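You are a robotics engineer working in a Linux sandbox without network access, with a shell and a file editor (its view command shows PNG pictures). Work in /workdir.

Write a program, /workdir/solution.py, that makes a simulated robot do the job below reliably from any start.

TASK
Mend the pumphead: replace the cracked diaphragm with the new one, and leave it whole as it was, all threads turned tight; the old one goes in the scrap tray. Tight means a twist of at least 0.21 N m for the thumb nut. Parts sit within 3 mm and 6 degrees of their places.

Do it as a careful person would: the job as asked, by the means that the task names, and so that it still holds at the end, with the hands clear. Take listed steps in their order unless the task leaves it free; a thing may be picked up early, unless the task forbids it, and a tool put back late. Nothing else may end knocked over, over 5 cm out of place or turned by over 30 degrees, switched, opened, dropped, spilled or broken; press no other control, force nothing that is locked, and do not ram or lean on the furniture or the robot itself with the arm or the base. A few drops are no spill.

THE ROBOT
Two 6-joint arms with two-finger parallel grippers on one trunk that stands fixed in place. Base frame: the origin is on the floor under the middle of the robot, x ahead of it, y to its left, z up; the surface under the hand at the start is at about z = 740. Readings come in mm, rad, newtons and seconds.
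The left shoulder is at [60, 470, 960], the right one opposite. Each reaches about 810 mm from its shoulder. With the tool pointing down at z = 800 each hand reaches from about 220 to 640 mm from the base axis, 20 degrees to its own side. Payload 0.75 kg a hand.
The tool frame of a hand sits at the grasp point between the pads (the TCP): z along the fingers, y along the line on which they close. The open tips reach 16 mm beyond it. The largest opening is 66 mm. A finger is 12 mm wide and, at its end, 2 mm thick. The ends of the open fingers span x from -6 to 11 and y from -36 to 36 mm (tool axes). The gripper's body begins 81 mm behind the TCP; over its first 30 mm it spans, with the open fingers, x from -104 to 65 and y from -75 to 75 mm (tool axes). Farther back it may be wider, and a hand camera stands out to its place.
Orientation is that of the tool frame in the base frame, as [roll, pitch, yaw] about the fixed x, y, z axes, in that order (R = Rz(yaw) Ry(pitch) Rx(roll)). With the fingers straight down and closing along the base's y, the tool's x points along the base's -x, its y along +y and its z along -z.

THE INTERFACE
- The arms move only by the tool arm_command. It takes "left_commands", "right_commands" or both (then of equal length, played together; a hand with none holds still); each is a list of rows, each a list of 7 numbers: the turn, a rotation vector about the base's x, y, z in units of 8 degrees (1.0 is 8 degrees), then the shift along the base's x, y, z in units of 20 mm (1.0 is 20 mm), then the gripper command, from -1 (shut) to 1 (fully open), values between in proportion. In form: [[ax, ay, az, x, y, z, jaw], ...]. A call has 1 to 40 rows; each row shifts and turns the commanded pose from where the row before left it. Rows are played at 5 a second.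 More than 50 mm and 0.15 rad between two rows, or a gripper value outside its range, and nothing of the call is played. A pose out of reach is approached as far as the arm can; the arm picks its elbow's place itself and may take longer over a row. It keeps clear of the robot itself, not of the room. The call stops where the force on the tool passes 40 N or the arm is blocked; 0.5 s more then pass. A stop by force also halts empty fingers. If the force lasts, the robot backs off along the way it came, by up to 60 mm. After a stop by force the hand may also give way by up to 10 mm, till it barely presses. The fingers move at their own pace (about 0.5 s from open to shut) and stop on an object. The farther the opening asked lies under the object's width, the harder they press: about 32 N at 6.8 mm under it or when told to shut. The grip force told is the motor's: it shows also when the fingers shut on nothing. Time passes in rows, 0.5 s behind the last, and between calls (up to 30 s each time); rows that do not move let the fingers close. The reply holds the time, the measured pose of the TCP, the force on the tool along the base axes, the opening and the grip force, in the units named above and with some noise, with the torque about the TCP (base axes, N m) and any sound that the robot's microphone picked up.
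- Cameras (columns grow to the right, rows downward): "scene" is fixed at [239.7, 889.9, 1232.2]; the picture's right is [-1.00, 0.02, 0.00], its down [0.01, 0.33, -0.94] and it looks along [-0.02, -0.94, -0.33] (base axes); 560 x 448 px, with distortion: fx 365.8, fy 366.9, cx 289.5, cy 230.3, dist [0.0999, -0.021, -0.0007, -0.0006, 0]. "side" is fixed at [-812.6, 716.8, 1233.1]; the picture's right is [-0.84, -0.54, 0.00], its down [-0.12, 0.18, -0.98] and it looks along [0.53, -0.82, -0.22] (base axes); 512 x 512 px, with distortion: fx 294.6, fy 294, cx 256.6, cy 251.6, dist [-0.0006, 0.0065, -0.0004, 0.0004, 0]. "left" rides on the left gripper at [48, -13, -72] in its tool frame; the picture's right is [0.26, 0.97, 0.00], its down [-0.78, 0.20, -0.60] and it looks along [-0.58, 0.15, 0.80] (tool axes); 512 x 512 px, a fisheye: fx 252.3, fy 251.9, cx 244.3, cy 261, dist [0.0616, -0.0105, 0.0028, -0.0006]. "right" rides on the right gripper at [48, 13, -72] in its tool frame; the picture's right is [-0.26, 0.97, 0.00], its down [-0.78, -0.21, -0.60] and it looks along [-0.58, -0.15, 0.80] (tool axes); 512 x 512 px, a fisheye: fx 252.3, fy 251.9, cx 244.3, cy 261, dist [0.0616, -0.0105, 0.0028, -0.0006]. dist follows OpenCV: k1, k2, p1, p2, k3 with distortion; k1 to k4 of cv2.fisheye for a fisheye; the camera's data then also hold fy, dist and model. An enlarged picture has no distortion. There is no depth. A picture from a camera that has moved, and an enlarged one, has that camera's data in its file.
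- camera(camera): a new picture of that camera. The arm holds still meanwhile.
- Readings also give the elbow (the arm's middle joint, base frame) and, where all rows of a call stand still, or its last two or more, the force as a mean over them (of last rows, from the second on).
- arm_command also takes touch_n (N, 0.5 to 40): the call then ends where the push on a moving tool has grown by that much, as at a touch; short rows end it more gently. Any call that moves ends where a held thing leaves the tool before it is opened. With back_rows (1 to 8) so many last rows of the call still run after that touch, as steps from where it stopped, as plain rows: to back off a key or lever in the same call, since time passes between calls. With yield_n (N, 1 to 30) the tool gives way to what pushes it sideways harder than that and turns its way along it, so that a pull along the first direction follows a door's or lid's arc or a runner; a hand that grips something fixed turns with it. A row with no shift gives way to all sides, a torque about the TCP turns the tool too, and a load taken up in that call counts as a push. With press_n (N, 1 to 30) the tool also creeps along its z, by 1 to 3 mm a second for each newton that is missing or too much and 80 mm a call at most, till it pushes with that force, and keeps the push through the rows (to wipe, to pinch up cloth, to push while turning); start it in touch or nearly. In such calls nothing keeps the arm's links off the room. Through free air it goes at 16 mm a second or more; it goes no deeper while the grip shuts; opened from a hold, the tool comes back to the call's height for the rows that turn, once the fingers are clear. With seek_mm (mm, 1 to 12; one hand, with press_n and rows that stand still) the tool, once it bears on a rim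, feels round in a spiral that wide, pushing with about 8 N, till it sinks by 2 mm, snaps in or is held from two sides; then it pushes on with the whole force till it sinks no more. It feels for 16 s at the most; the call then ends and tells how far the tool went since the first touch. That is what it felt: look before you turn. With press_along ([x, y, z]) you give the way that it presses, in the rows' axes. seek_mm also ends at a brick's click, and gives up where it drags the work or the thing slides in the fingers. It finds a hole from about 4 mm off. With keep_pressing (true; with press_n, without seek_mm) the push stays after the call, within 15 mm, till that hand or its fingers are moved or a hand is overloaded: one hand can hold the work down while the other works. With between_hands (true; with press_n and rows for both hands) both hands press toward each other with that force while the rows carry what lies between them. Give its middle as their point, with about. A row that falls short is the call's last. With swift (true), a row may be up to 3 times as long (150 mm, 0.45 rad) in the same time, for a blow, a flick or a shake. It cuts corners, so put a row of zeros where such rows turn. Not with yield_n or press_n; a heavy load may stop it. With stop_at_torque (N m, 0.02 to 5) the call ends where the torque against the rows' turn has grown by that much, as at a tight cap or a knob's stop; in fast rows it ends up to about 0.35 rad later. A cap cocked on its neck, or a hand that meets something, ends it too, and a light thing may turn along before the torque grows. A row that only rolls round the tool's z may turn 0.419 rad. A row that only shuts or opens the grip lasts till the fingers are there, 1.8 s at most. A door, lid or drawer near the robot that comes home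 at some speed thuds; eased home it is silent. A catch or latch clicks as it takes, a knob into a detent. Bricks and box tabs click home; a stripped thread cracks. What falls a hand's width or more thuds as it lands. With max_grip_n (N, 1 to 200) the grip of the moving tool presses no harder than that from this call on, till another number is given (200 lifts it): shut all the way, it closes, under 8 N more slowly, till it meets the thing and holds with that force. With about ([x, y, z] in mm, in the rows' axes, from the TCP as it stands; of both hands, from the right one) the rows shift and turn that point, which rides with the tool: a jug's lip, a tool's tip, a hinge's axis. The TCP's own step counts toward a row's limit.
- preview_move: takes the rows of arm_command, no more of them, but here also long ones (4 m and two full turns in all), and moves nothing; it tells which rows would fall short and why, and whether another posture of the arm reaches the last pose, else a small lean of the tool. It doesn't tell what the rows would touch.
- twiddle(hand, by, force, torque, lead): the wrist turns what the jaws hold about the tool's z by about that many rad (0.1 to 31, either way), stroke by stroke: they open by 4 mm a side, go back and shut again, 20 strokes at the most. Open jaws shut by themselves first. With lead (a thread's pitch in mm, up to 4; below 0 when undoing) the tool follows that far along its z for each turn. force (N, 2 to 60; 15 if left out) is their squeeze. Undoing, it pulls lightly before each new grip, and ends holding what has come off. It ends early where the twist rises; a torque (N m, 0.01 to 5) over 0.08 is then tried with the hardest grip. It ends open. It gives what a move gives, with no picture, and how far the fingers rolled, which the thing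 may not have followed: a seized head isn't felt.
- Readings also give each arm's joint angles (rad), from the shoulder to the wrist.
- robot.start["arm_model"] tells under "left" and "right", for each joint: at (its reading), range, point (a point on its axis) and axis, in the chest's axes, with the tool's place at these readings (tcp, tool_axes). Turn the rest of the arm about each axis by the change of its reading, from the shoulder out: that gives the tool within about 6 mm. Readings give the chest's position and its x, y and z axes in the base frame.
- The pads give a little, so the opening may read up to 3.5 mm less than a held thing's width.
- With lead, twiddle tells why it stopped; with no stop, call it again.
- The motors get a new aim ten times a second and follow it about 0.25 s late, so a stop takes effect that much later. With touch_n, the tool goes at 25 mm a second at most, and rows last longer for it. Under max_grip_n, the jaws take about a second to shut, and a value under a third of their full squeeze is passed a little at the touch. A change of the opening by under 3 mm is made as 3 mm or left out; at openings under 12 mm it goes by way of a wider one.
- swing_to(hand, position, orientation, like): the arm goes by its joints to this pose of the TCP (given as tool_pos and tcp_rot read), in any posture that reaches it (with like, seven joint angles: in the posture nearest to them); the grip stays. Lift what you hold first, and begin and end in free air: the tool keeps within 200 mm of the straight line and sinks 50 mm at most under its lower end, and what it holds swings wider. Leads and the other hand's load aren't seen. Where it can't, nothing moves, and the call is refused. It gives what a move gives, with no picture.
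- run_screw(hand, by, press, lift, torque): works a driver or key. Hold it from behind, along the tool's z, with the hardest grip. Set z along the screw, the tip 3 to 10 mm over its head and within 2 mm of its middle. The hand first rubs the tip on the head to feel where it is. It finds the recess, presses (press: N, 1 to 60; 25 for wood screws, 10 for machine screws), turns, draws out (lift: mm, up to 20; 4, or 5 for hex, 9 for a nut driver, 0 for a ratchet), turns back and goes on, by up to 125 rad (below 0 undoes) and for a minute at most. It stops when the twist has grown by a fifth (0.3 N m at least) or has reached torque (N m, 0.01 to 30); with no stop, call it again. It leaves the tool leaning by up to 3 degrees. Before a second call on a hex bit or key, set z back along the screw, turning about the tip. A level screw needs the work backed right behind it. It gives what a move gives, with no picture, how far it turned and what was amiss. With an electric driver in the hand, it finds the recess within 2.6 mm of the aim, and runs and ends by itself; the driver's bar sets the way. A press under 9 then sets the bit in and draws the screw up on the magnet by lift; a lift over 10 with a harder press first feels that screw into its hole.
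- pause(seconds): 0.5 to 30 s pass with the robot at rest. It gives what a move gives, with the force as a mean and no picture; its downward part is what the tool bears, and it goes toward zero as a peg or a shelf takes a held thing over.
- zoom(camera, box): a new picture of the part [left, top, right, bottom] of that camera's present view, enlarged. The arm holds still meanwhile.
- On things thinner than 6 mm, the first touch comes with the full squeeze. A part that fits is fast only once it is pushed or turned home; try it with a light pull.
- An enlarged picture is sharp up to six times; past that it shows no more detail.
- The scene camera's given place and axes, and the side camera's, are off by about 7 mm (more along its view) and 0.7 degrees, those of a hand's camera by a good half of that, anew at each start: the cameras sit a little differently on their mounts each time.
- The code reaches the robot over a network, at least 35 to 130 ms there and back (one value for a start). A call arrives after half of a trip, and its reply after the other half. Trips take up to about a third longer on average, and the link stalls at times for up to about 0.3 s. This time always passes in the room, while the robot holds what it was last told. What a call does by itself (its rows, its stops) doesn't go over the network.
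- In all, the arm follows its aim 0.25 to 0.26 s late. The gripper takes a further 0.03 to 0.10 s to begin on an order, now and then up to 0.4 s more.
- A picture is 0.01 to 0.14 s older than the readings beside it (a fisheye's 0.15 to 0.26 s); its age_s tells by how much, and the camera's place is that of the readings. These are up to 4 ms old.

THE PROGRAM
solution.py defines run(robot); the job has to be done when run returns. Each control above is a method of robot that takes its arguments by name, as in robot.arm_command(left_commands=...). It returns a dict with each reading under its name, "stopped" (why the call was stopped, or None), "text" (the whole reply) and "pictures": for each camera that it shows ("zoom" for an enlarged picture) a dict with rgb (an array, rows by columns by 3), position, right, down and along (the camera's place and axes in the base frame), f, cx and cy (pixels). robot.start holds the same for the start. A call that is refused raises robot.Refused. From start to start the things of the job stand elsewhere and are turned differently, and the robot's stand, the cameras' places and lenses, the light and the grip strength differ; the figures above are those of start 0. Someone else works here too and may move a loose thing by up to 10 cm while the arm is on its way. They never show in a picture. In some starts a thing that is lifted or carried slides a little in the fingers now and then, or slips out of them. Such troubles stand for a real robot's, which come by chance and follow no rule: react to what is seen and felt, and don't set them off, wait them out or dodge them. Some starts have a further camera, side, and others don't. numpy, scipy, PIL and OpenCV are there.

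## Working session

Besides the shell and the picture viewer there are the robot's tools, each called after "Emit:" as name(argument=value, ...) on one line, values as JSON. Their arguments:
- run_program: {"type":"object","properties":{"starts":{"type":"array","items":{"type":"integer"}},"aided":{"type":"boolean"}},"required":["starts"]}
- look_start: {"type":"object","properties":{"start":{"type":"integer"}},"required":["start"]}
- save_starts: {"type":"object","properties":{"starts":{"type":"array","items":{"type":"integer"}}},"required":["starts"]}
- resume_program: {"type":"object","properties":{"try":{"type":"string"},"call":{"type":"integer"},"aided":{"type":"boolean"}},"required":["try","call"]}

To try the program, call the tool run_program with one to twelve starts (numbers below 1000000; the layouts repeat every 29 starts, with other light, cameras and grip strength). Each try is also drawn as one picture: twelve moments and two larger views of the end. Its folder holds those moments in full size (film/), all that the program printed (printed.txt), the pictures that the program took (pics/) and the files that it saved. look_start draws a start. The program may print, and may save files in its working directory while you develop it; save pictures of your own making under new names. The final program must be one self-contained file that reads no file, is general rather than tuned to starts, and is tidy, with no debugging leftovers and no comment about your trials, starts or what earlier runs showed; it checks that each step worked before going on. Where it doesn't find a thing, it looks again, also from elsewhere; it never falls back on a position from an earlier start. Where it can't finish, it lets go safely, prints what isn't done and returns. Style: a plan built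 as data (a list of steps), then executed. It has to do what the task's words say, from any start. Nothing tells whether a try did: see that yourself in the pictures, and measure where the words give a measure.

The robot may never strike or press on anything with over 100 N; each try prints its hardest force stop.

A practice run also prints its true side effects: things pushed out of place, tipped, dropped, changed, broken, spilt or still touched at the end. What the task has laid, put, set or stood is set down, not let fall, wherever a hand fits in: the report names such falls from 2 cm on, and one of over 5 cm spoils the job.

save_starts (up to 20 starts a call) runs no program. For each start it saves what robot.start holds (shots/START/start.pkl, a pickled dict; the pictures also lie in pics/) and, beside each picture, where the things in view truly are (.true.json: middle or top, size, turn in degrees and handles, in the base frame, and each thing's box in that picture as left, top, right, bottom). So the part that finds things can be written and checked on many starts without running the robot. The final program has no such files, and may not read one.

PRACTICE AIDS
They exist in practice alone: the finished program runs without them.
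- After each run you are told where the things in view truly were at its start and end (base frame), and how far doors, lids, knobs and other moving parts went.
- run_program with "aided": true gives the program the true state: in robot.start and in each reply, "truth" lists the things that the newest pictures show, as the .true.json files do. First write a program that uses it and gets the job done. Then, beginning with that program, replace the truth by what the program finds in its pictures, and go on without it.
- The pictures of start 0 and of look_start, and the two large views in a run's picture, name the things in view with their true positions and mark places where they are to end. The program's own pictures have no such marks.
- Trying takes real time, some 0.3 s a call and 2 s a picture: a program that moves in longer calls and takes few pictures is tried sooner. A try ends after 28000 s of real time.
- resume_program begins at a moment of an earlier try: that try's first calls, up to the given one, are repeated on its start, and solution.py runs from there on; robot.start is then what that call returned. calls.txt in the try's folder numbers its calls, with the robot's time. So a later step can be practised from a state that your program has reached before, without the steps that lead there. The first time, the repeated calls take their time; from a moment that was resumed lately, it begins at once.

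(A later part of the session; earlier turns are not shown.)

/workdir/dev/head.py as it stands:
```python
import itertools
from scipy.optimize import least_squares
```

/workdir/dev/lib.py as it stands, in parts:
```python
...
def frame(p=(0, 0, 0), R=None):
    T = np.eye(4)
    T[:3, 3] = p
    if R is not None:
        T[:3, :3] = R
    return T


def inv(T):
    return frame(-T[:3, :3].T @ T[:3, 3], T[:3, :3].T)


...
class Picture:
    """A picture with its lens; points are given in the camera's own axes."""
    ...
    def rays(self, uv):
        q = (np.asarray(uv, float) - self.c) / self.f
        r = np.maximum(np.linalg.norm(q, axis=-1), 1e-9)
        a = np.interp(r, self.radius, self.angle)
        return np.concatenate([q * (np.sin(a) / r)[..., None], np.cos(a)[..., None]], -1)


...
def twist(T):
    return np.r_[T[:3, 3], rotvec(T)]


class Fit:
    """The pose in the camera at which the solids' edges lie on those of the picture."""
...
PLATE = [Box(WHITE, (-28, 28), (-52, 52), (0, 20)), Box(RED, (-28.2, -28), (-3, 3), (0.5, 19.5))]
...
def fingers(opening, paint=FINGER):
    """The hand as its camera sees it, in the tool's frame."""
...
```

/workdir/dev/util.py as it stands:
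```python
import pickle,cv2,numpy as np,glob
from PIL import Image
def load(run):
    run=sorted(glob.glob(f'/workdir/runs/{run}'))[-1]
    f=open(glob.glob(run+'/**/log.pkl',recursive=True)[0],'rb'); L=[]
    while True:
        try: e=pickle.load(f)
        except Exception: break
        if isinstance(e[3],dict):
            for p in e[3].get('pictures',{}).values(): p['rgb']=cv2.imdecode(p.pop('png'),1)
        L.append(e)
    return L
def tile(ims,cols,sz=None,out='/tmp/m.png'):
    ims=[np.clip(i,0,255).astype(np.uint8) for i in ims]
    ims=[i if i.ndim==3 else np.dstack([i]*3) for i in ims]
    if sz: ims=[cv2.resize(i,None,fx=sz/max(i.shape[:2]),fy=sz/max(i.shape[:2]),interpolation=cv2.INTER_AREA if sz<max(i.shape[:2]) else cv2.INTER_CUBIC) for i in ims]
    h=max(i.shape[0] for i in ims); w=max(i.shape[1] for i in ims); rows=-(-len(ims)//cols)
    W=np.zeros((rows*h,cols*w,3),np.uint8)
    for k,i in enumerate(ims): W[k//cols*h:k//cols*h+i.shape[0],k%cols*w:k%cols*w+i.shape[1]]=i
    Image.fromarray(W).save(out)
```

Emit:
run_program(starts=[1,22,15,3,26,27,4], aided=true)

```text
start 1: the program ran to its end; ended at 59 s after 56 calls; force stops 0; side effects: none; picture: runs/013_start1/film.png
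truly, at the start (base frame, mm): new diaphragm middle [273.0, 304.0, 752.0], turned 156.0 degrees; valve plate middle [332.0, 20.0, 844.0], turned -90.0 degrees; head cover middle [332.0, 20.0, 862.0], turned -90.0 degrees; thumb nut middle [332.0, 59.0, 878.0], turned -90.0 degrees; thumb nut middle [332.0, -19.0, 878.0], turned -90.0 degrees; scrap tray top [342.0, -215.0, 744.0], turned 90.0 degrees; spare pump middle [332.0, -20.0, 810.0], turned -90.0 degrees; scrap tray middle [342.0, -215.0, 752.0], turned -90.0 degrees; spares block middle [332.0, 190.0, 748.0], turned -90.0 degrees; leaflet middle [597.0, 117.0, 873.0], turned -103.0 degrees; blue plug middle [353.0, 349.0, 746.0], turned 90.0 degrees; blue lead middle [259.0, 373.0, 743.0]; cold pack middle [302.0, -390.0, 748.0], turned -95.0 degrees; sample case middle [412.0, -390.0, 749.0], turned -86.0 degrees; blue plug middle [353.0, 396.0, 746.0], turned 90.0 degrees
truly, at the end (base frame, mm): new diaphragm middle [273.0, 304.0, 752.0], turned 156.0 degrees; valve plate middle [332.0, 20.0, 844.0], turned -90.0 degrees; head cover middle [332.0, 20.0, 862.0], turned -90.0 degrees; thumb nut middle [332.0, 59.0, 878.0], turned -90.0 degrees; thumb nut middle [332.0, -19.0, 878.0], turned -90.0 degrees; scrap tray top [342.0, -215.0, 744.0], turned 90.0 degrees; cold pack middle [302.0, -390.0, 748.0], turned -95.0 degrees; blue plug middle [353.0, 396.0, 746.0], turned 90.0 degrees; blue plug middle [353.0, 444.0, 746.0], turned 90.0 degrees; blue plug middle [353.0, 349.0, 746.0], turned 90.0 degrees; sample case middle [412.0, -390.0, 749.0], turned -86.0 degrees; blue lead middle [259.0, 373.0, 743.0]; blue plug middle [353.0, 491.0, 746.0], turned 90.0 degrees; blue lead middle [259.0,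 468.0, 743.0]; brown mailer left inner wall middle [319.0, -506.0, 741.0], turned to 0.0 degrees (shut 90.0, open 0.0); blue plug middle [353.0, 538.0, 746.0], turned 90.0 degrees
truly, parts that move: brown mailer left inner wall turns from 90 (shut) to 0 (open) degrees: 0 at the start, 0 to 0 on the way, 0 at the end; brown mailer left wall top turns from 90 (shut) to 0 (open) degrees: 0 at the start, 0 to 0 on the way, 0 at the end; brown mailer left outer wall turns from 90 (shut) to 0 (open) degrees: -0 at the start, -0 to -0 on the way, -0 at the end; brown mailer left back ear turns from 90 (shut) to 0 (open) degrees: 0 at the start, 0 to 0 on the way, 0 at the end

start 22: the program ran to its end; ended at 69 s after 36 calls; force stops 0; side effects: none; picture: runs/013_start22/film.png
truly, at the start (base frame, mm): new diaphragm middle [371.0, -14.0, 752.0], turned -121.0 degrees; valve plate middle [482.0, -80.0, 844.0], turned -90.0 degrees; head cover middle [482.0, -80.0, 862.0], turned -90.0 degrees; thumb nut middle [482.0, -41.0, 878.0], turned -90.0 degrees; thumb nut middle [482.0, -119.0, 878.0], turned -90.0 degrees; scrap tray top [492.0, -315.0, 744.0], turned 90.0 degrees; scrap tray middle [492.0, -315.0, 752.0], turned -90.0 degrees; spares block middle [482.0, 90.0, 748.0], turned -90.0 degrees; cold pack middle [452.0, -490.0, 748.0], turned -95.0 degrees; spare pump middle [482.0, -120.0, 810.0], turned -90.0 degrees; blue lead middle [409.0, 273.0, 743.0]; sample case middle [562.0, -490.0, 749.0], turned -86.0 degrees; blue plug middle [503.0, 249.0, 746.0], turned 90.0 degrees; brown mailer left inner wall middle [469.0, -606.0, 741.0], turned to 0.0 degrees (shut 90.0, open 0.0)
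truly, at the end (base frame, mm): new diaphragm middle [371.0, -14.0, 752.0], turned -121.0 degrees; valve plate middle [482.0, -80.0, 844.0], turned -90.0 degrees; head cover middle [482.0, -80.0, 862.0], turned -90.0 degrees; thumb nut middle [482.0, -41.0, 878.0], turned -90.0 degrees; thumb nut middle [482.0, -119.0, 878.0], turned -90.0 degrees; scrap tray top [492.0, -315.0, 744.0], turned 90.0 degrees; blue lead middle [409.0, 368.0, 743.0]; cold pack middle [452.0, -490.0, 748.0], turned -95.0 degrees; blue lead middle [409.0, 273.0, 743.0]; scrap tray middle [492.0, -315.0, 752.0], turned -90.0 degrees; blue plug middle [503.0, 296.0, 746.0], turned 90.0 degrees; blue plug middle [503.0, 249.0, 746.0], turned 90.0 degrees; sample case middle [562.0, -490.0, 749.0], turned -86.0 degrees; brown mailer left inner wall middle [469.0, -606.0, 741.0], turned to 0.0 degrees (shut 90.0, open 0.0); brown mailer left wall top middle [469.0, -640.0, 741.0], turned to 0.0 degrees (shut 90.0, open 0.0); spare pump middle [482.0, -120.0, 810.0], turned -90.0 degrees
truly, parts that move: brown mailer left inner wall turns from 90 (shut) to 0 (open) degrees: 0 at the start, 0 to 0 on the way, 0 at the end; brown mailer left wall top turns from 90 (shut) to 0 (open) degrees: 0 at the start, 0 to 0 on the way, 0 at the end; brown mailer left front ear turns from 90 (shut) to 0 (open) degrees: -0 at the start, -0 to -0 on the way, -0 at the end

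start 15: the program ran to its end; ended at 61 s after 32 calls; force stops 0; side effects: none; picture: runs/013_start15/film.png
truly, at the start (base frame, mm): new diaphragm middle [456.0, 37.0, 752.0], turned -158.0 degrees; valve plate middle [432.0, -80.0, 844.0], turned -90.0 degrees; head cover middle [432.0, -80.0, 862.0], turned -90.0 degrees; thumb nut middle [432.0, -41.0, 878.0], turned -90.0 degrees; thumb nut middle [432.0, -119.0, 878.0], turned -90.0 degrees; scrap tray top [442.0, -315.0, 744.0], turned 90.0 degrees; scrap tray middle [442.0, -315.0, 752.0], turned -90.0 degrees; spare pump middle [432.0, -120.0, 810.0], turned -90.0 degrees; blue lead middle [359.0, 273.0, 743.0]; blue plug middle [453.0, 249.0, 746.0], turned 90.0 degrees; spares block middle [552.0, 69.0, 748.0], turned -76.0 degrees; cold pack middle [402.0, -490.0, 748.0], turned -95.0 degrees; blue plug middle [453.0, 296.0, 746.0], turned 90.0 degrees; sample case middle [512.0, -490.0, 749.0], turned -86.0 degrees; blue plug middle [453.0, 344.0, 746.0], turned 90.0 degrees; blue lead middle [359.0, 368.0, 743.0]
truly, at the end (base frame, mm): new diaphragm middle [456.0, 37.0, 752.0], turned -158.0 degrees; valve plate middle [432.0, -80.0, 844.0], turned -90.0 degrees; head cover middle [432.0, -80.0, 862.0], turned -90.0 degrees; thumb nut middle [432.0, -41.0, 878.0], turned -90.0 degrees; thumb nut middle [432.0, -119.0, 878.0], turned -90.0 degrees; scrap tray top [442.0, -315.0, 744.0], turned 90.0 degrees; blue lead middle [359.0, 368.0, 743.0]; cold pack middle [402.0, -490.0, 748.0], turned -95.0 degrees; blue plug middle [453.0, 391.0, 746.0], turned 90.0 degrees; blue plug middle [453.0, 438.0, 746.0], turned 90.0 degrees; blue plug middle [453.0, 344.0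, 746.0], turned 90.0 degrees; blue lead middle [359.0, 273.0, 743.0]; scrap tray middle [442.0, -315.0, 752.0], turned -90.0 degrees; blue plug middle [453.0, 296.0, 746.0], turned 90.0 degrees; blue plug middle [453.0, 249.0, 746.0], turned 90.0 degrees; sample case middle [512.0, -490.0, 749.0], turned -86.0 degrees
truly, parts that move: brown mailer left inner wall turns from 90 (shut) to 0 (open) degrees: 0 at the start, 0 to 0 on the way, 0 at the end; brown mailer left wall top turns from 90 (shut) to 0 (open) degrees: 0 at the start, 0 to 0 on the way, 0 at the end; brown mailer left front ear turns from 90 (shut) to 0 (open) degrees: -0 at the start, -0 to -0 on the way, -0 at the end

start 3: the program ran to its end; ended at 61 s after 32 calls; force stops 0; side effects: none; picture: runs/013_start3/film.png
truly, at the start (base frame, mm): new diaphragm middle [329.0, 176.0, 753.0], turned -49.0 degrees; valve plate middle [432.0, 70.0, 844.0], turned -90.0 degrees; head cover middle [432.0, 70.0, 862.0], turned -90.0 degrees; thumb nut middle [432.0, 109.0, 878.0], turned -90.0 degrees; thumb nut middle [432.0, 31.0, 878.0], turned -90.0 degrees; scrap tray top [442.0, -165.0, 744.0], turned 90.0 degrees; spare pump middle [432.0, 30.0, 810.0], turned -90.0 degrees; scrap tray middle [442.0, -165.0, 752.0], turned -90.0 degrees; spares block middle [408.0, 190.0, 748.0], turned -80.0 degrees; cold pack middle [402.0, -340.0, 748.0], turned -95.0 degrees
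truly, at the end (base frame, mm): new diaphragm middle [329.0, 176.0, 753.0], turned -49.0 degrees; valve plate middle [432.0, 70.0, 844.0], turned -90.0 degrees; head cover middle [432.0, 70.0, 862.0], turned -90.0 degrees; thumb nut middle [432.0, 109.0, 878.0], turned -90.0 degrees; thumb nut middle [432.0, 31.0, 878.0], turned -90.0 degrees; scrap tray top [442.0, -165.0, 744.0], turned 90.0 degrees; blue lead middle [358.0, 423.0, 743.0]; cold pack middle [402.0, -340.0, 748.0], turned -95.0 degrees; brown mailer left inner wall middle [420.0, -456.0, 741.0], turned to 0.0 degrees (shut 90.0, open 0.0); blue plug middle [453.0, 400.0, 746.0], turned 90.0 degrees; blue lead middle [358.0, 518.0, 743.0]; blue plug middle [453.0, 446.0, 746.0], turned 90.0 degrees; brown mailer left wall top middle [420.0, -490.0, 741.0], turned to 0.0 degrees (shut 90.0, open 0.0); brown mailer left front ear middle [331.0, -534.0, 741.0], turned to -0.0 degrees (shut 90.0, open 0.0); blue plug middle [453.0, 495.0, 746.0], turned 90.0 degrees; brown mailer left outer wall middle [420.0, -525.0, 741.0], turned to -0.0 degrees (shut 90.0, open 0.0)
truly, parts that move: brown mailer left inner wall turns from 90 (shut) to 0 (open) degrees: 0 at the start, 0 to 0 on the way, 0 at the end; brown mailer left wall top turns from 90 (shut) to 0 (open) degrees: 0 at the start, 0 to 0 on the way, 0 at the end; brown mailer left front ear turns from 90 (shut) to 0 (open) degrees: -0 at the start, -0 to -0 on the way, -0 at the end; brown mailer left outer wall turns from 90 (shut) to 0 (open) degrees: -0 at the start, -0 to -0 on the way, -0 at the end; brown mailer left back ear turns from 90 (shut) to 0 (open) degrees: 0 at the start, 0 to 0 on the way, 0 at the end

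start 26: the program ran to its end; ended at 60 s after 32 calls; force stops 0; side effects: none; picture: runs/013_start26/film.png
truly, at the start (base frame, mm): new diaphragm middle [419.0, 133.0, 752.0], turned 6.0 degrees; valve plate middle [432.0, -30.0, 844.0], turned -90.0 degrees; head cover middle [432.0, -30.0, 862.0], turned -90.0 degrees; thumb nut middle [432.0, 9.0, 878.0], turned -90.0 degrees; thumb nut middle [432.0, -69.0, 878.0], turned -90.0 degrees; scrap tray top [442.0, -265.0, 744.0], turned 90.0 degrees; spare pump middle [432.0, -70.0, 810.0], turned -90.0 degrees; scrap tray middle [442.0, -265.0, 752.0], turned -90.0 degrees; leaflet middle [666.0, -161.0, 873.0], turned -92.0 degrees; spares block middle [446.0, 155.0, 748.0], turned -120.0 degrees; cold pack middle [402.0, -440.0, 748.0], turned -95.0 degrees; sample case middle [512.0, -440.0, 749.0], turned -86.0 degrees; blue lead middle [359.0, 323.0, 743.0]; blue plug middle [453.0, 299.0, 746.0], turned 90.0 degrees; blue plug middle [453.0, 346.0, 746.0], turned 90.0 degrees
truly, at the end (base frame, mm): new diaphragm middle [419.0, 133.0, 752.0], turned 6.0 degrees; valve plate middle [432.0, -30.0, 844.0], turned -90.0 degrees; head cover middle [432.0, -30.0, 862.0], turned -90.0 degrees; thumb nut middle [432.0, 9.0, 878.0], turned -90.0 degrees; thumb nut middle [432.0, -69.0, 878.0], turned -90.0 degrees; scrap tray top [442.0, -265.0, 744.0], turned 90.0 degrees; blue lead middle [359.0, 418.0, 743.0]; cold pack middle [402.0, -440.0, 748.0], turned -95.0 degrees; blue lead middle [359.0, 323.0, 743.0]; blue plug middle [453.0, 394.0, 746.0], turned 90.0 degrees; blue plug middle [453.0, 441.0, 746.0], turned 90.0 degrees; blue plug middle [453.0, 346.0, 746.0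], turned 90.0 degrees; blue plug middle [453.0, 299.0, 746.0], turned 90.0 degrees; scrap tray middle [442.0, -265.0, 752.0], turned -90.0 degrees; sample case middle [512.0, -440.0, 749.0], turned -86.0 degrees; brown mailer left inner wall middle [419.0, -556.0, 741.0], turned to 0.0 degrees (shut 90.0, open 0.0)
truly, parts that move: brown mailer left inner wall turns from 90 (shut) to 0 (open) degrees: 0 at the start, 0 to 0 on the way, 0 at the end; brown mailer left wall top turns from 90 (shut) to 0 (open) degrees: 0 at the start, 0 to 0 on the way, 0 at the end; brown mailer left front ear turns from 90 (shut) to 0 (open) degrees: -0 at the start, -0 to -0 on the way, -0 at the end; brown mailer left outer wall turns from 90 (shut) to 0 (open) degrees: -0 at the start, -0 to -0 on the way, -0 at the end

start 27: the program ran to its end; ended at 60 s after 32 calls; force stops 0; side effects: none; picture: runs/013_start27/film.png
truly, at the start (base frame, mm): new diaphragm middle [436.0, 174.0, 752.0], turned -124.0 degrees; valve plate middle [382.0, 20.0, 844.0], turned -90.0 degrees; head cover middle [382.0, 20.0, 862.0], turned -90.0 degrees; thumb nut middle [382.0, 59.0, 878.0], turned -90.0 degrees; thumb nut middle [382.0, -19.0, 878.0], turned -90.0 degrees; scrap tray top [392.0, -215.0, 744.0], turned 90.0 degrees; spare pump middle [382.0, -20.0, 810.0], turned -90.0 degrees; scrap tray middle [392.0, -215.0, 752.0], turned -90.0 degrees; spares block middle [403.0, 217.0, 748.0], turned -99.0 degrees; cold pack middle [352.0, -390.0, 748.0], turned -95.0 degrees; sample case middle [462.0, -390.0, 749.0], turned -86.0 degrees; blue plug middle [403.0, 349.0, 746.0], turned 90.0 degrees; blue lead middle [309.0, 373.0, 743.0]; blue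 plug middle [403.0, 396.0, 746.0], turned 90.0 degrees; leaflet middle [667.0, 114.0, 873.0], turned -95.0 degrees; blue plug middle [403.0, 444.0, 746.0], turned 90.0 degrees
truly, at the end (base frame, mm): new diaphragm middle [436.0, 174.0, 752.0], turned -124.0 degrees; valve plate middle [382.0, 20.0, 844.0], turned -90.0 degrees; head cover middle [382.0, 20.0, 862.0], turned -90.0 degrees; thumb nut middle [382.0, 59.0, 878.0], turned -90.0 degrees; thumb nut middle [382.0, -19.0, 878.0], turned -90.0 degrees; scrap tray top [392.0, -215.0, 744.0], turned 90.0 degrees; cold pack middle [352.0, -390.0, 748.0], turned -95.0 degrees; blue lead middle [309.0, 373.0, 743.0]; blue plug middle [403.0, 396.0, 746.0], turned 90.0 degrees; blue lead middle [309.0, 468.0, 743.0]; blue plug middle [403.0, 444.0, 746.0], turned 90.0 degrees; blue plug middle [403.0, 349.0, 746.0], turned 90.0 degrees; blue plug middle [403.0, 491.0, 746.0], turned 90.0 degrees; brown mailer left inner wall middle [369.0, -506.0, 741.0], turned to 0.0 degrees (shut 90.0, open 0.0); sample case middle [462.0, -390.0, 749.0], turned -86.0 degrees; brown mailer left wall top middle [369.0, -540.0, 741.0], turned to 0.0 degrees (shut 90.0, open 0.0)
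truly, parts that move: brown mailer left inner wall turns from 90 (shut) to 0 (open) degrees: 0 at the start, 0 to 0 on the way, 0 at the end; brown mailer left wall top turns from 90 (shut) to 0 (open) degrees: 0 at the start, 0 to 0 on the way, 0 at the end; brown mailer left outer wall turns from 90 (shut) to 0 (open) degrees: -0 at the start, -0 to -0 on the way, -0 at the end; brown mailer left front ear turns from 90 (shut) to 0 (open) degrees: -0 at the start, -0 to -0 on the way, -0 at the end; brown mailer left back ear turns from 90 (shut) to 0 (open) degrees: 0 at the start, 0 to 0 on the way, 0 at the end

start 4: the program ran to its end; ended at 60 s after 32 calls; force stops 0; side effects: none; picture: runs/013_start4/film.png
truly, at the start (base frame, mm): new diaphragm middle [315.0, 222.0, 752.0], turned 144.0 degrees; valve plate middle [432.0, 120.0, 844.0], turned -90.0 degrees; head cover middle [432.0, 120.0, 862.0], turned -90.0 degrees; thumb nut middle [432.0, 159.0, 878.0], turned -90.0 degrees; thumb nut middle [432.0, 81.0, 878.0], turned -90.0 degrees; scrap tray top [442.0, -115.0, 744.0], turned 90.0 degrees; spares block middle [432.0, 290.0, 748.0], turned -90.0 degrees; spare pump middle [432.0, 80.0, 810.0], turned -90.0 degrees; blue plug middle [453.0, 450.0, 746.0], turned 90.0 degrees; blue lead middle [358.0, 473.0, 743.0]; scrap tray middle [442.0, -115.0, 752.0], turned -90.0 degrees; blue plug middle [453.0, 496.0, 746.0], turned 90.0 degrees; leaflet middle [706.0, 226.0, 873.0], turned -93.0 degrees; blue plug middle [453.0, 545.0, 746.0], turned 90.0 degrees; cold pack middle [402.0, -290.0, 748.0], turned -95.0 degrees; blue lead middle [358.0, 568.0, 743.0]
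truly, at the end (base frame, mm): new diaphragm middle [302.0, 129.0, 752.0], turned 146.0 degrees; valve plate middle [432.0, 120.0, 844.0], turned -90.0 degrees; head cover middle [432.0, 120.0, 862.0], turned -90.0 degrees; thumb nut middle [432.0, 159.0, 878.0], turned -90.0 degrees; thumb nut middle [432.0, 81.0, 878.0], turned -90.0 degrees; scrap tray top [442.0, -115.0, 744.0], turned 90.0 degrees; blue lead middle [358.0, 473.0, 743.0]; brown mailer left front ear middle [331.0, -484.0, 741.0], turned to -0.0 degrees (shut 90.0, open 0.0); brown mailer left inner wall middle [420.0, -406.0, 741.0], turned to 0.0 degrees (shut 90.0, open 0.0); brown mailer left wall top middle [420.0, -440.0, 741.0], turned to 0.0 degrees (shut 90.0, open 0.0); cold pack middle [402.0, -290.0, 748.0], turned -95.0 degrees; brown mailer left outer wall middle [420.0, -475.0, 741.0], turned to -0.0 degrees (shut 90.0, open 0.0); blue plug middle [453.0, 450.0, 746.0], turned 90.0 degrees; spares block middle [432.0, 290.0, 748.0], turned -90.0 degrees; blue plug middle [453.0, 496.0, 746.0], turned 90.0 degrees; blue lead middle [358.0, 568.0, 743.0]
truly, parts that move: brown mailer left front ear turns from 90 (shut) to 0 (open) degrees: -0 at the start, -0 to -0 on the way, -0 at the end; brown mailer left inner wall turns from 90 (shut) to 0 (open) degrees: 0 at the start, 0 to 0 on the way, 0 at the end; brown mailer left wall top turns from 90 (shut) to 0 (open) degrees: 0 at the start, 0 to 0 on the way, 0 at the end; brown mailer left outer wall turns from 90 (shut) to 0 (open) degrees: -0 at the start, -0 to -0 on the way, -0 at the end; brown mailer left back ear turns from 90 (shut) to 0 (open) degrees: 0 at the start, 0 to 0 on the way, 0 at the end; brown mailer front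 wall turns from 90 (shut) to 0 (open) degrees: 0 at the start, 0 to 0 on the way, 0 at the end
```

```bash
cd /workdir; head -24 runs/013_start1/notes.txt | cut -c1-200 | sed 's/left hand out of reach, approached as far as the arm can//'; grep -h -A1 "calib right" runs/013_start4/notes.txt | cut -c1-200; grep -c ">>" runs/013*/notes.txt
```

```text
2 760 100 0 left hand would fall short: row 14, 15, 16, 17, 18, 19 (row 14: the arm would meet the robot's body; short by 5.0 mm and 0.0 rad; no clear posture reaches the last pose from here)
2 760 100 45 left hand would fall short: row 10, 11, 12, 13, 14, 15, 16, 17, 18, 19 (row 10: the arm would meet the robot's body; short by 4.0 mm and 0.0 rad; no clear posture reaches the last pose fr
2 760 100 90 left hand would fall short: row 9, 10, 11, 12, 13, 14, 15, 16, 17, 18, 19 (row 9: the arm would meet the robot's body; short by 4.0 mm and 0.0 rad; no clear posture reaches the last pose 
2 760 100 135 left hand would fall short: row 11, 12, 13, 14, 15, 16, 17, 18, 19 (row 11: the arm would meet the robot's body; short by 12.0 mm and 0.0 rad; no clear posture reaches the last pose from
2 760 100 180 left hand would fall short: row 11, 12, 13, 14, 15, 16, 17, 18, 19 (row 11: the arm would meet the robot's body; short by 7.0 mm and 0.0 rad; no clear posture reaches the last pose from 
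2 760 100 225 left hand would fall short: row 11, 12, 13, 14, 15, 16, 17, 18, 19 (row 11: the arm would meet the robot's body; short by 12.0 mm and 0.0 rad; no clear posture reaches the last pose from
2 760 100 270 left hand would fall short: row 9, 10, 11, 12, 13, 14, 15, 16, 17, 18, 19 (row 9: the arm would meet the robot's body; short by 4.0 mm and 0.0 rad; no clear posture reaches the last pose
2 760 100 315 left hand would fall short: row 1, 2, 3, 4, 5, 6, 7, 8, 9, 10, 11, 12, 13, 14, 15, 16, 17, 18, 19 (row 1: joint 6 at its end (1 is at the shoulder); short by 29.0 mm and 0.192 rad; no cl
2 800 100 0 left hand would fall short: row 15, 16, 17, 18, 19 (row 15: the arm would meet the robot's body; short by 9.0 mm and 0.0 rad; no clear posture reaches the last pose from here)
2 800 100 45 left hand would fall short: row 12, 13, 14, 15, 16, 17, 18, 19 (row 12: the arm would meet the robot's body; short by 12.0 mm and 0.0 rad; no clear posture reaches the last pose from here
2 800 100 90 left hand would fall short: row 11, 12, 13, 14, 15, 16, 17, 18, 19 (row 11: the arm would meet the robot's body; short by 5.0 mm and 0.0 rad; no clear posture reaches the last pose from h
2 800 100 135 left hand would fall short: row 12, 13, 14, 15, 16, 17, 18, 19 (row 12: the arm would meet the robot's body; short by 11.0 mm and 0.0 rad; no clear posture reaches the last pose from her
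2 800 100 180 left hand would fall short: row 15, 16, 17, 18, 19 (row 15: the arm would meet the robot's body; short by 6.0 mm and 0.0 rad; no clear posture reaches the last pose from here)
2 800 100 225 left hand would fall short: row 12, 13, 14, 15, 16, 17, 18, 19 (row 12: the arm would meet the robot's body; short by 11.0 mm and 0.0 rad; no clear posture reaches the last pose from her
2 800 100 270 left hand would fall short: row 11, 12, 13, 14, 15, 16, 17, 18, 19 (row 11: the arm would meet the robot's body; short by 5.0 mm and 0.0 rad; no clear posture reaches the last pose from 
2 800 100 315 left hand would fall short: row 1, 2, 3, 4, 5, 6, 7, 8, 9, 10, 11, 12, 13, 14, 15, 16, 17, 18, 19 (row 1: joint 6 at its end (1 is at the shoulder); short by 27.0 mm and 0.192 rad; no cl
2 890 100 0 every row is in reach
2 890 100 45 every row is in reach
2 890 100 90 every row is in reach
2 890 100 135 every row is in reach
2 890 100 180 every row is in reach
2 890 100 225 every row is in reach
2 890 100 270 every row is in reach
2 890 100 315 left hand would fall short: row 1, 2, 3, 4, 5, 6, 7, 8, 9, 10, 11, 12, 13, 14, 15, 16, 17, 18, 19 (row 1: joint 6 at its end (1 is at the shoulder); short by 25.0 mm and 0.192 rad; anoth
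20 calib right 0.96 0.78 [ 6.76  9.45  4.49 -1.22 -3.57  1.48]
22 calib right 0.79 0.7 [ 0.37 -1.05 -0.67  0.07 -0.02 -0.04]
24 calib right 0.92 0.82 [-1.97 -0.19  0.71  0.2   0.13  0.12]
26 calib right 0.96 0.83 [ 0.04 -1.37 -1.39 -0.29 -0.42  0.06]
28 calib right 0.96 0.76 [ 2.35 -0.2   0.51  0.04  0.23 -0.26]
28 [ 0.68 -6.78  3.2  -0.03 -0.16 -0.13] [-0.    0.37  0.04  3.8   1.65  0.81]
runs/013_start1/notes.txt:0
runs/013_start15/notes.txt:0
runs/013_start22/notes.txt:0
runs/013_start26/notes.txt:0
runs/013_start27/notes.txt:0
runs/013_start3/notes.txt:0
runs/013_start4/notes.txt:0
```

```bash
cd /workdir/dev; cat >> util.py <<'E'
def looks(run):
    L=load(run); pics={e[0]:list(e[3]['pictures'].values())[0] for e in L if e[1]=='camera'}
    return L,[(e[0],*e[3],pics[e[0]]) for e in L if e[1]=='look']
E
cat > t20.py <<'E'
from util import *
ims=[]
for s in (1,22,15,3,26,27,4):
    L,K=looks(f'013_start{s}'); o=[k for k in K if k[1]=='over']
    ims+= [k[-1]['rgb'] for k in (o[:2] if s in(22,15,3,26) else o[1:2])]
    if s==22: ims.append(o[-1][-1]['rgb'])
tile([i[20:404,64:448] for i in ims],4)
E
python3 t20.py
```

```text
(no output)
```

View /tmp/m.png

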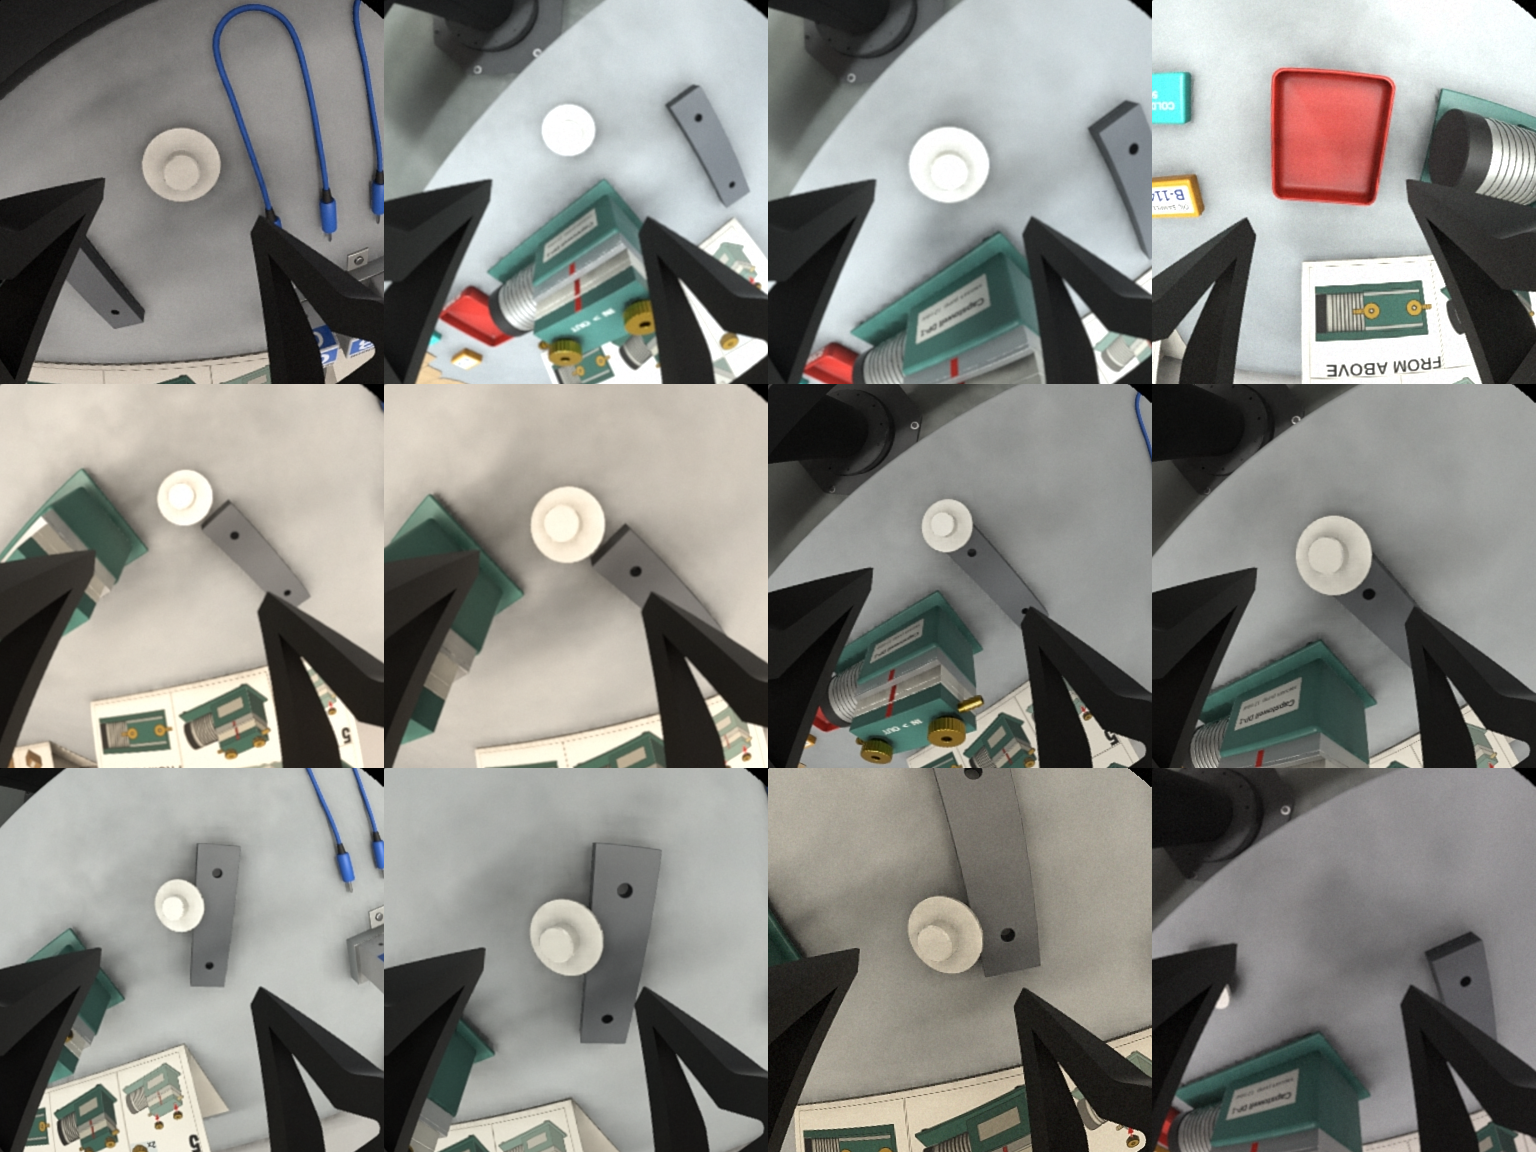

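```bash
cd /workdir/dev; cat dims.py | head -60; grep -n "def draw" -A12 model.py; cat head.py vis.py model2.py arm.py > lib.py; cat > t20.py <<'E'
from util import *
from lib import *
np.set_printoptions(precision=2,suppress=True,linewidth=200)
D=np.r_[1,1,1,57.3,57.3,57.3]
L,K=looks('012*')
for n,tag,side,pose,mount,op,p in K:
    if tag.startswith('plate') and n<245:
        P=Picture(p); g=inv(pose@mount)@frame([0,0,94]) if n<237 else last
        F=Fit(P,PLATE,g,(3,3,3,1,1,1),[(fingers(op),inv(mount))]); last=F.pose
        print(tag,F.share,F.count,twist(pose@mount@F.pose)*D)
        cs,_=cv2.findContours((P.gold>.6).astype(np.uint8),cv2.RETR_EXTERNAL,cv2.CHAIN_APPROX_NONE)
        for c in sorted(cs,key=cv2.contourArea)[-2:]:
            C=inv(F.pose); r=P.rays(c[:,0])@C[:3,:3].T; q=C[:3,3]+r*((20-C[2,3])/r[:,2])[:,None]; print('   ',np.hstack(cv2.fitEllipse(q[:,:2].astype(np.float32))[:2]))
E
python3 t20.py
```

```text
from model import *
def refine(items,solids,minn=150):
    """items: (pic, fit). Linear bundle over faces of the solids."""
    names=[]
    for i,s in enumerate(solids):
        names+= [(i,k,side) for k in range(3) for side in (0,1)] if isinstance(s,Box) else [(i,'r',0),(i,'s',0),(i,'s',1)]
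    ix={n:k for k,n in enumerate(names)}; N=len(names); H=np.zeros((N,N)); g=np.zeros(N); cnt=np.zeros(N)
    for pic,F in items:
        ok=np.abs(F.miss)<2; p=F.points[ok]; n=F.normal[ok]; ow=F.owner[ok]; uv=pic.project(apply(F.pose,p)); e=((F.seen[ok]-uv)*n).sum(1)
        J=np.array([((pic.project(apply(F.pose@motion(d),p))-uv)*n).sum(1) for d in np.eye(6)*1e-4]).T/1e-4
        D=np.zeros((len(p),N))
        for i,s in enumerate(solids):
            m=ow==i
            if isinstance(s,Box):
                for k in range(3):
                    for side,v in enumerate((s.lo[k],s.hi[k])):
                        q=m&(np.abs(p[:,k]-v)<1e-6); D[q,ix[i,k,side]]=J[q,k]
            else:
                rad=unit(p[:,s.plane]-s.middle); D[m,ix[i,'r',0]]=(J[:,s.plane]*rad).sum(1)[m]
                for side in (0,1):
                    q=m&(np.abs(p[:,s.axis]-s.span[side])<1e-6); D[q,ix[i,'s',side]]=J[q,s.axis]
        w=1/(1+(e/1.)**2); A=(J*w[:,None]); B=D*w[:,None]; r=e*w
        Pj=np.linalg.lstsq(A,np.c_[B,r],rcond=None)[0]; R=np.c_[B,r]-A@Pj
        H+=R[:,:-1].T@R[:,:-1]; g+=R[:,:-1].T@R[:,-1]; cnt+=(np.abs(D)>.2).sum(0)
    return names,H,g,cnt
def report(solids,names,H,g,cnt,fixed=()):
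    pr=np.array([1e5 if n in fixed else 10 for n in names]); x=np.linalg.solve(H+np.diag(pr),g)
    for i,s in enumerate(solids):
        o=[]
        for n,v,c in zip(names,x,cnt):
            if n[0]==i and c>20:
                b=(s.lo,s.hi)[n[2]][n[1]] if isinstance(s,Box) else s.radius if n[1]=='r' else s.span[n[2]]
                o.append(f'{n[1]}:{b:g}->{b+v:.1f}')
        print(i,s.paint,' '.join(o))
17:def draw(pic,fit,k=2,im=None):
18-    if im is None: im=cv2.resize(pic.rgb,None,fx=k,fy=k,interpolation=cv2.INTER_CUBIC).clip(0,255).astype(np.uint8)
19-    if hasattr(fit,'points'):
20-        for u,g in zip(pic.project(apply(fit.pose,fit.points)),fit.good): cv2.circle(im,tuple(np.round((u+.5)*k-.5).astype(int)),1,(0,0,255) if g else (255,0,255),-1)
21-    return im
22-def coarse(pic,solids,T,others=(),far=60):
23-    g=np.dstack(np.meshgrid(np.arange(128),np.arange(128)))*4+1.5
24-    _,paint=cast([(solids,T)],pic.rays(g).reshape(-1,3)); paint=paint.reshape(128,128)
25-    n=far//4; sc=0
26-    for k,P,w in ((0,GREEN,1),(1,GOLD,3)):
27-        m=(paint==P).astype(np.float32); m=m-cv2.GaussianBlur(m,(0,0),5)
28-        o=cv2.copyMakeBorder(cv2.resize(pic.cues[...,k],(128,128),interpolation=cv2.INTER_AREA),n,n,n,n,cv2.BORDER_CONSTANT)
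29-        sc=sc+w*cv2.matchTemplate(o,m,cv2.TM_CCORR)
plate 0.7674418604651163 99 [-1.32  0.93 96.2   0.86 -0.4  -0.15]
    [  1.01 -14.44  15.49  15.93]
    [ 0.66 15.36 15.68 16.15]
plate at 0.7288135593220338 86 [-0.58  0.83 94.96 -0.64 -0.12 -0.05]
    [  0.02 -15.29  15.84  16.22]
    [-0.01 14.62 16.18 16.5 ]
plate gripped 0.7272727272727273 80 [-0.75  1.29 95.24 -0.62 -0.08  0.08]
    [  0.01 -15.18  15.68  16.05]
    [-0.07 14.64 16.13 16.45]
plate up 0.7090909090909091 78 [ -0.67   0.35 147.36  -0.97  -0.3    0.11]
    [ -0.03 -15.08  15.68  15.9 ]
    [-0.04 14.67 16.14 16.52]
plate high 0.6090909090909091 67 [ -2.27   0.31 178.01  -0.67   0.09   0.08]
    [  0.08 -15.24  15.61  15.79]
    [ 0.01 14.74 16.26 16.45]
```

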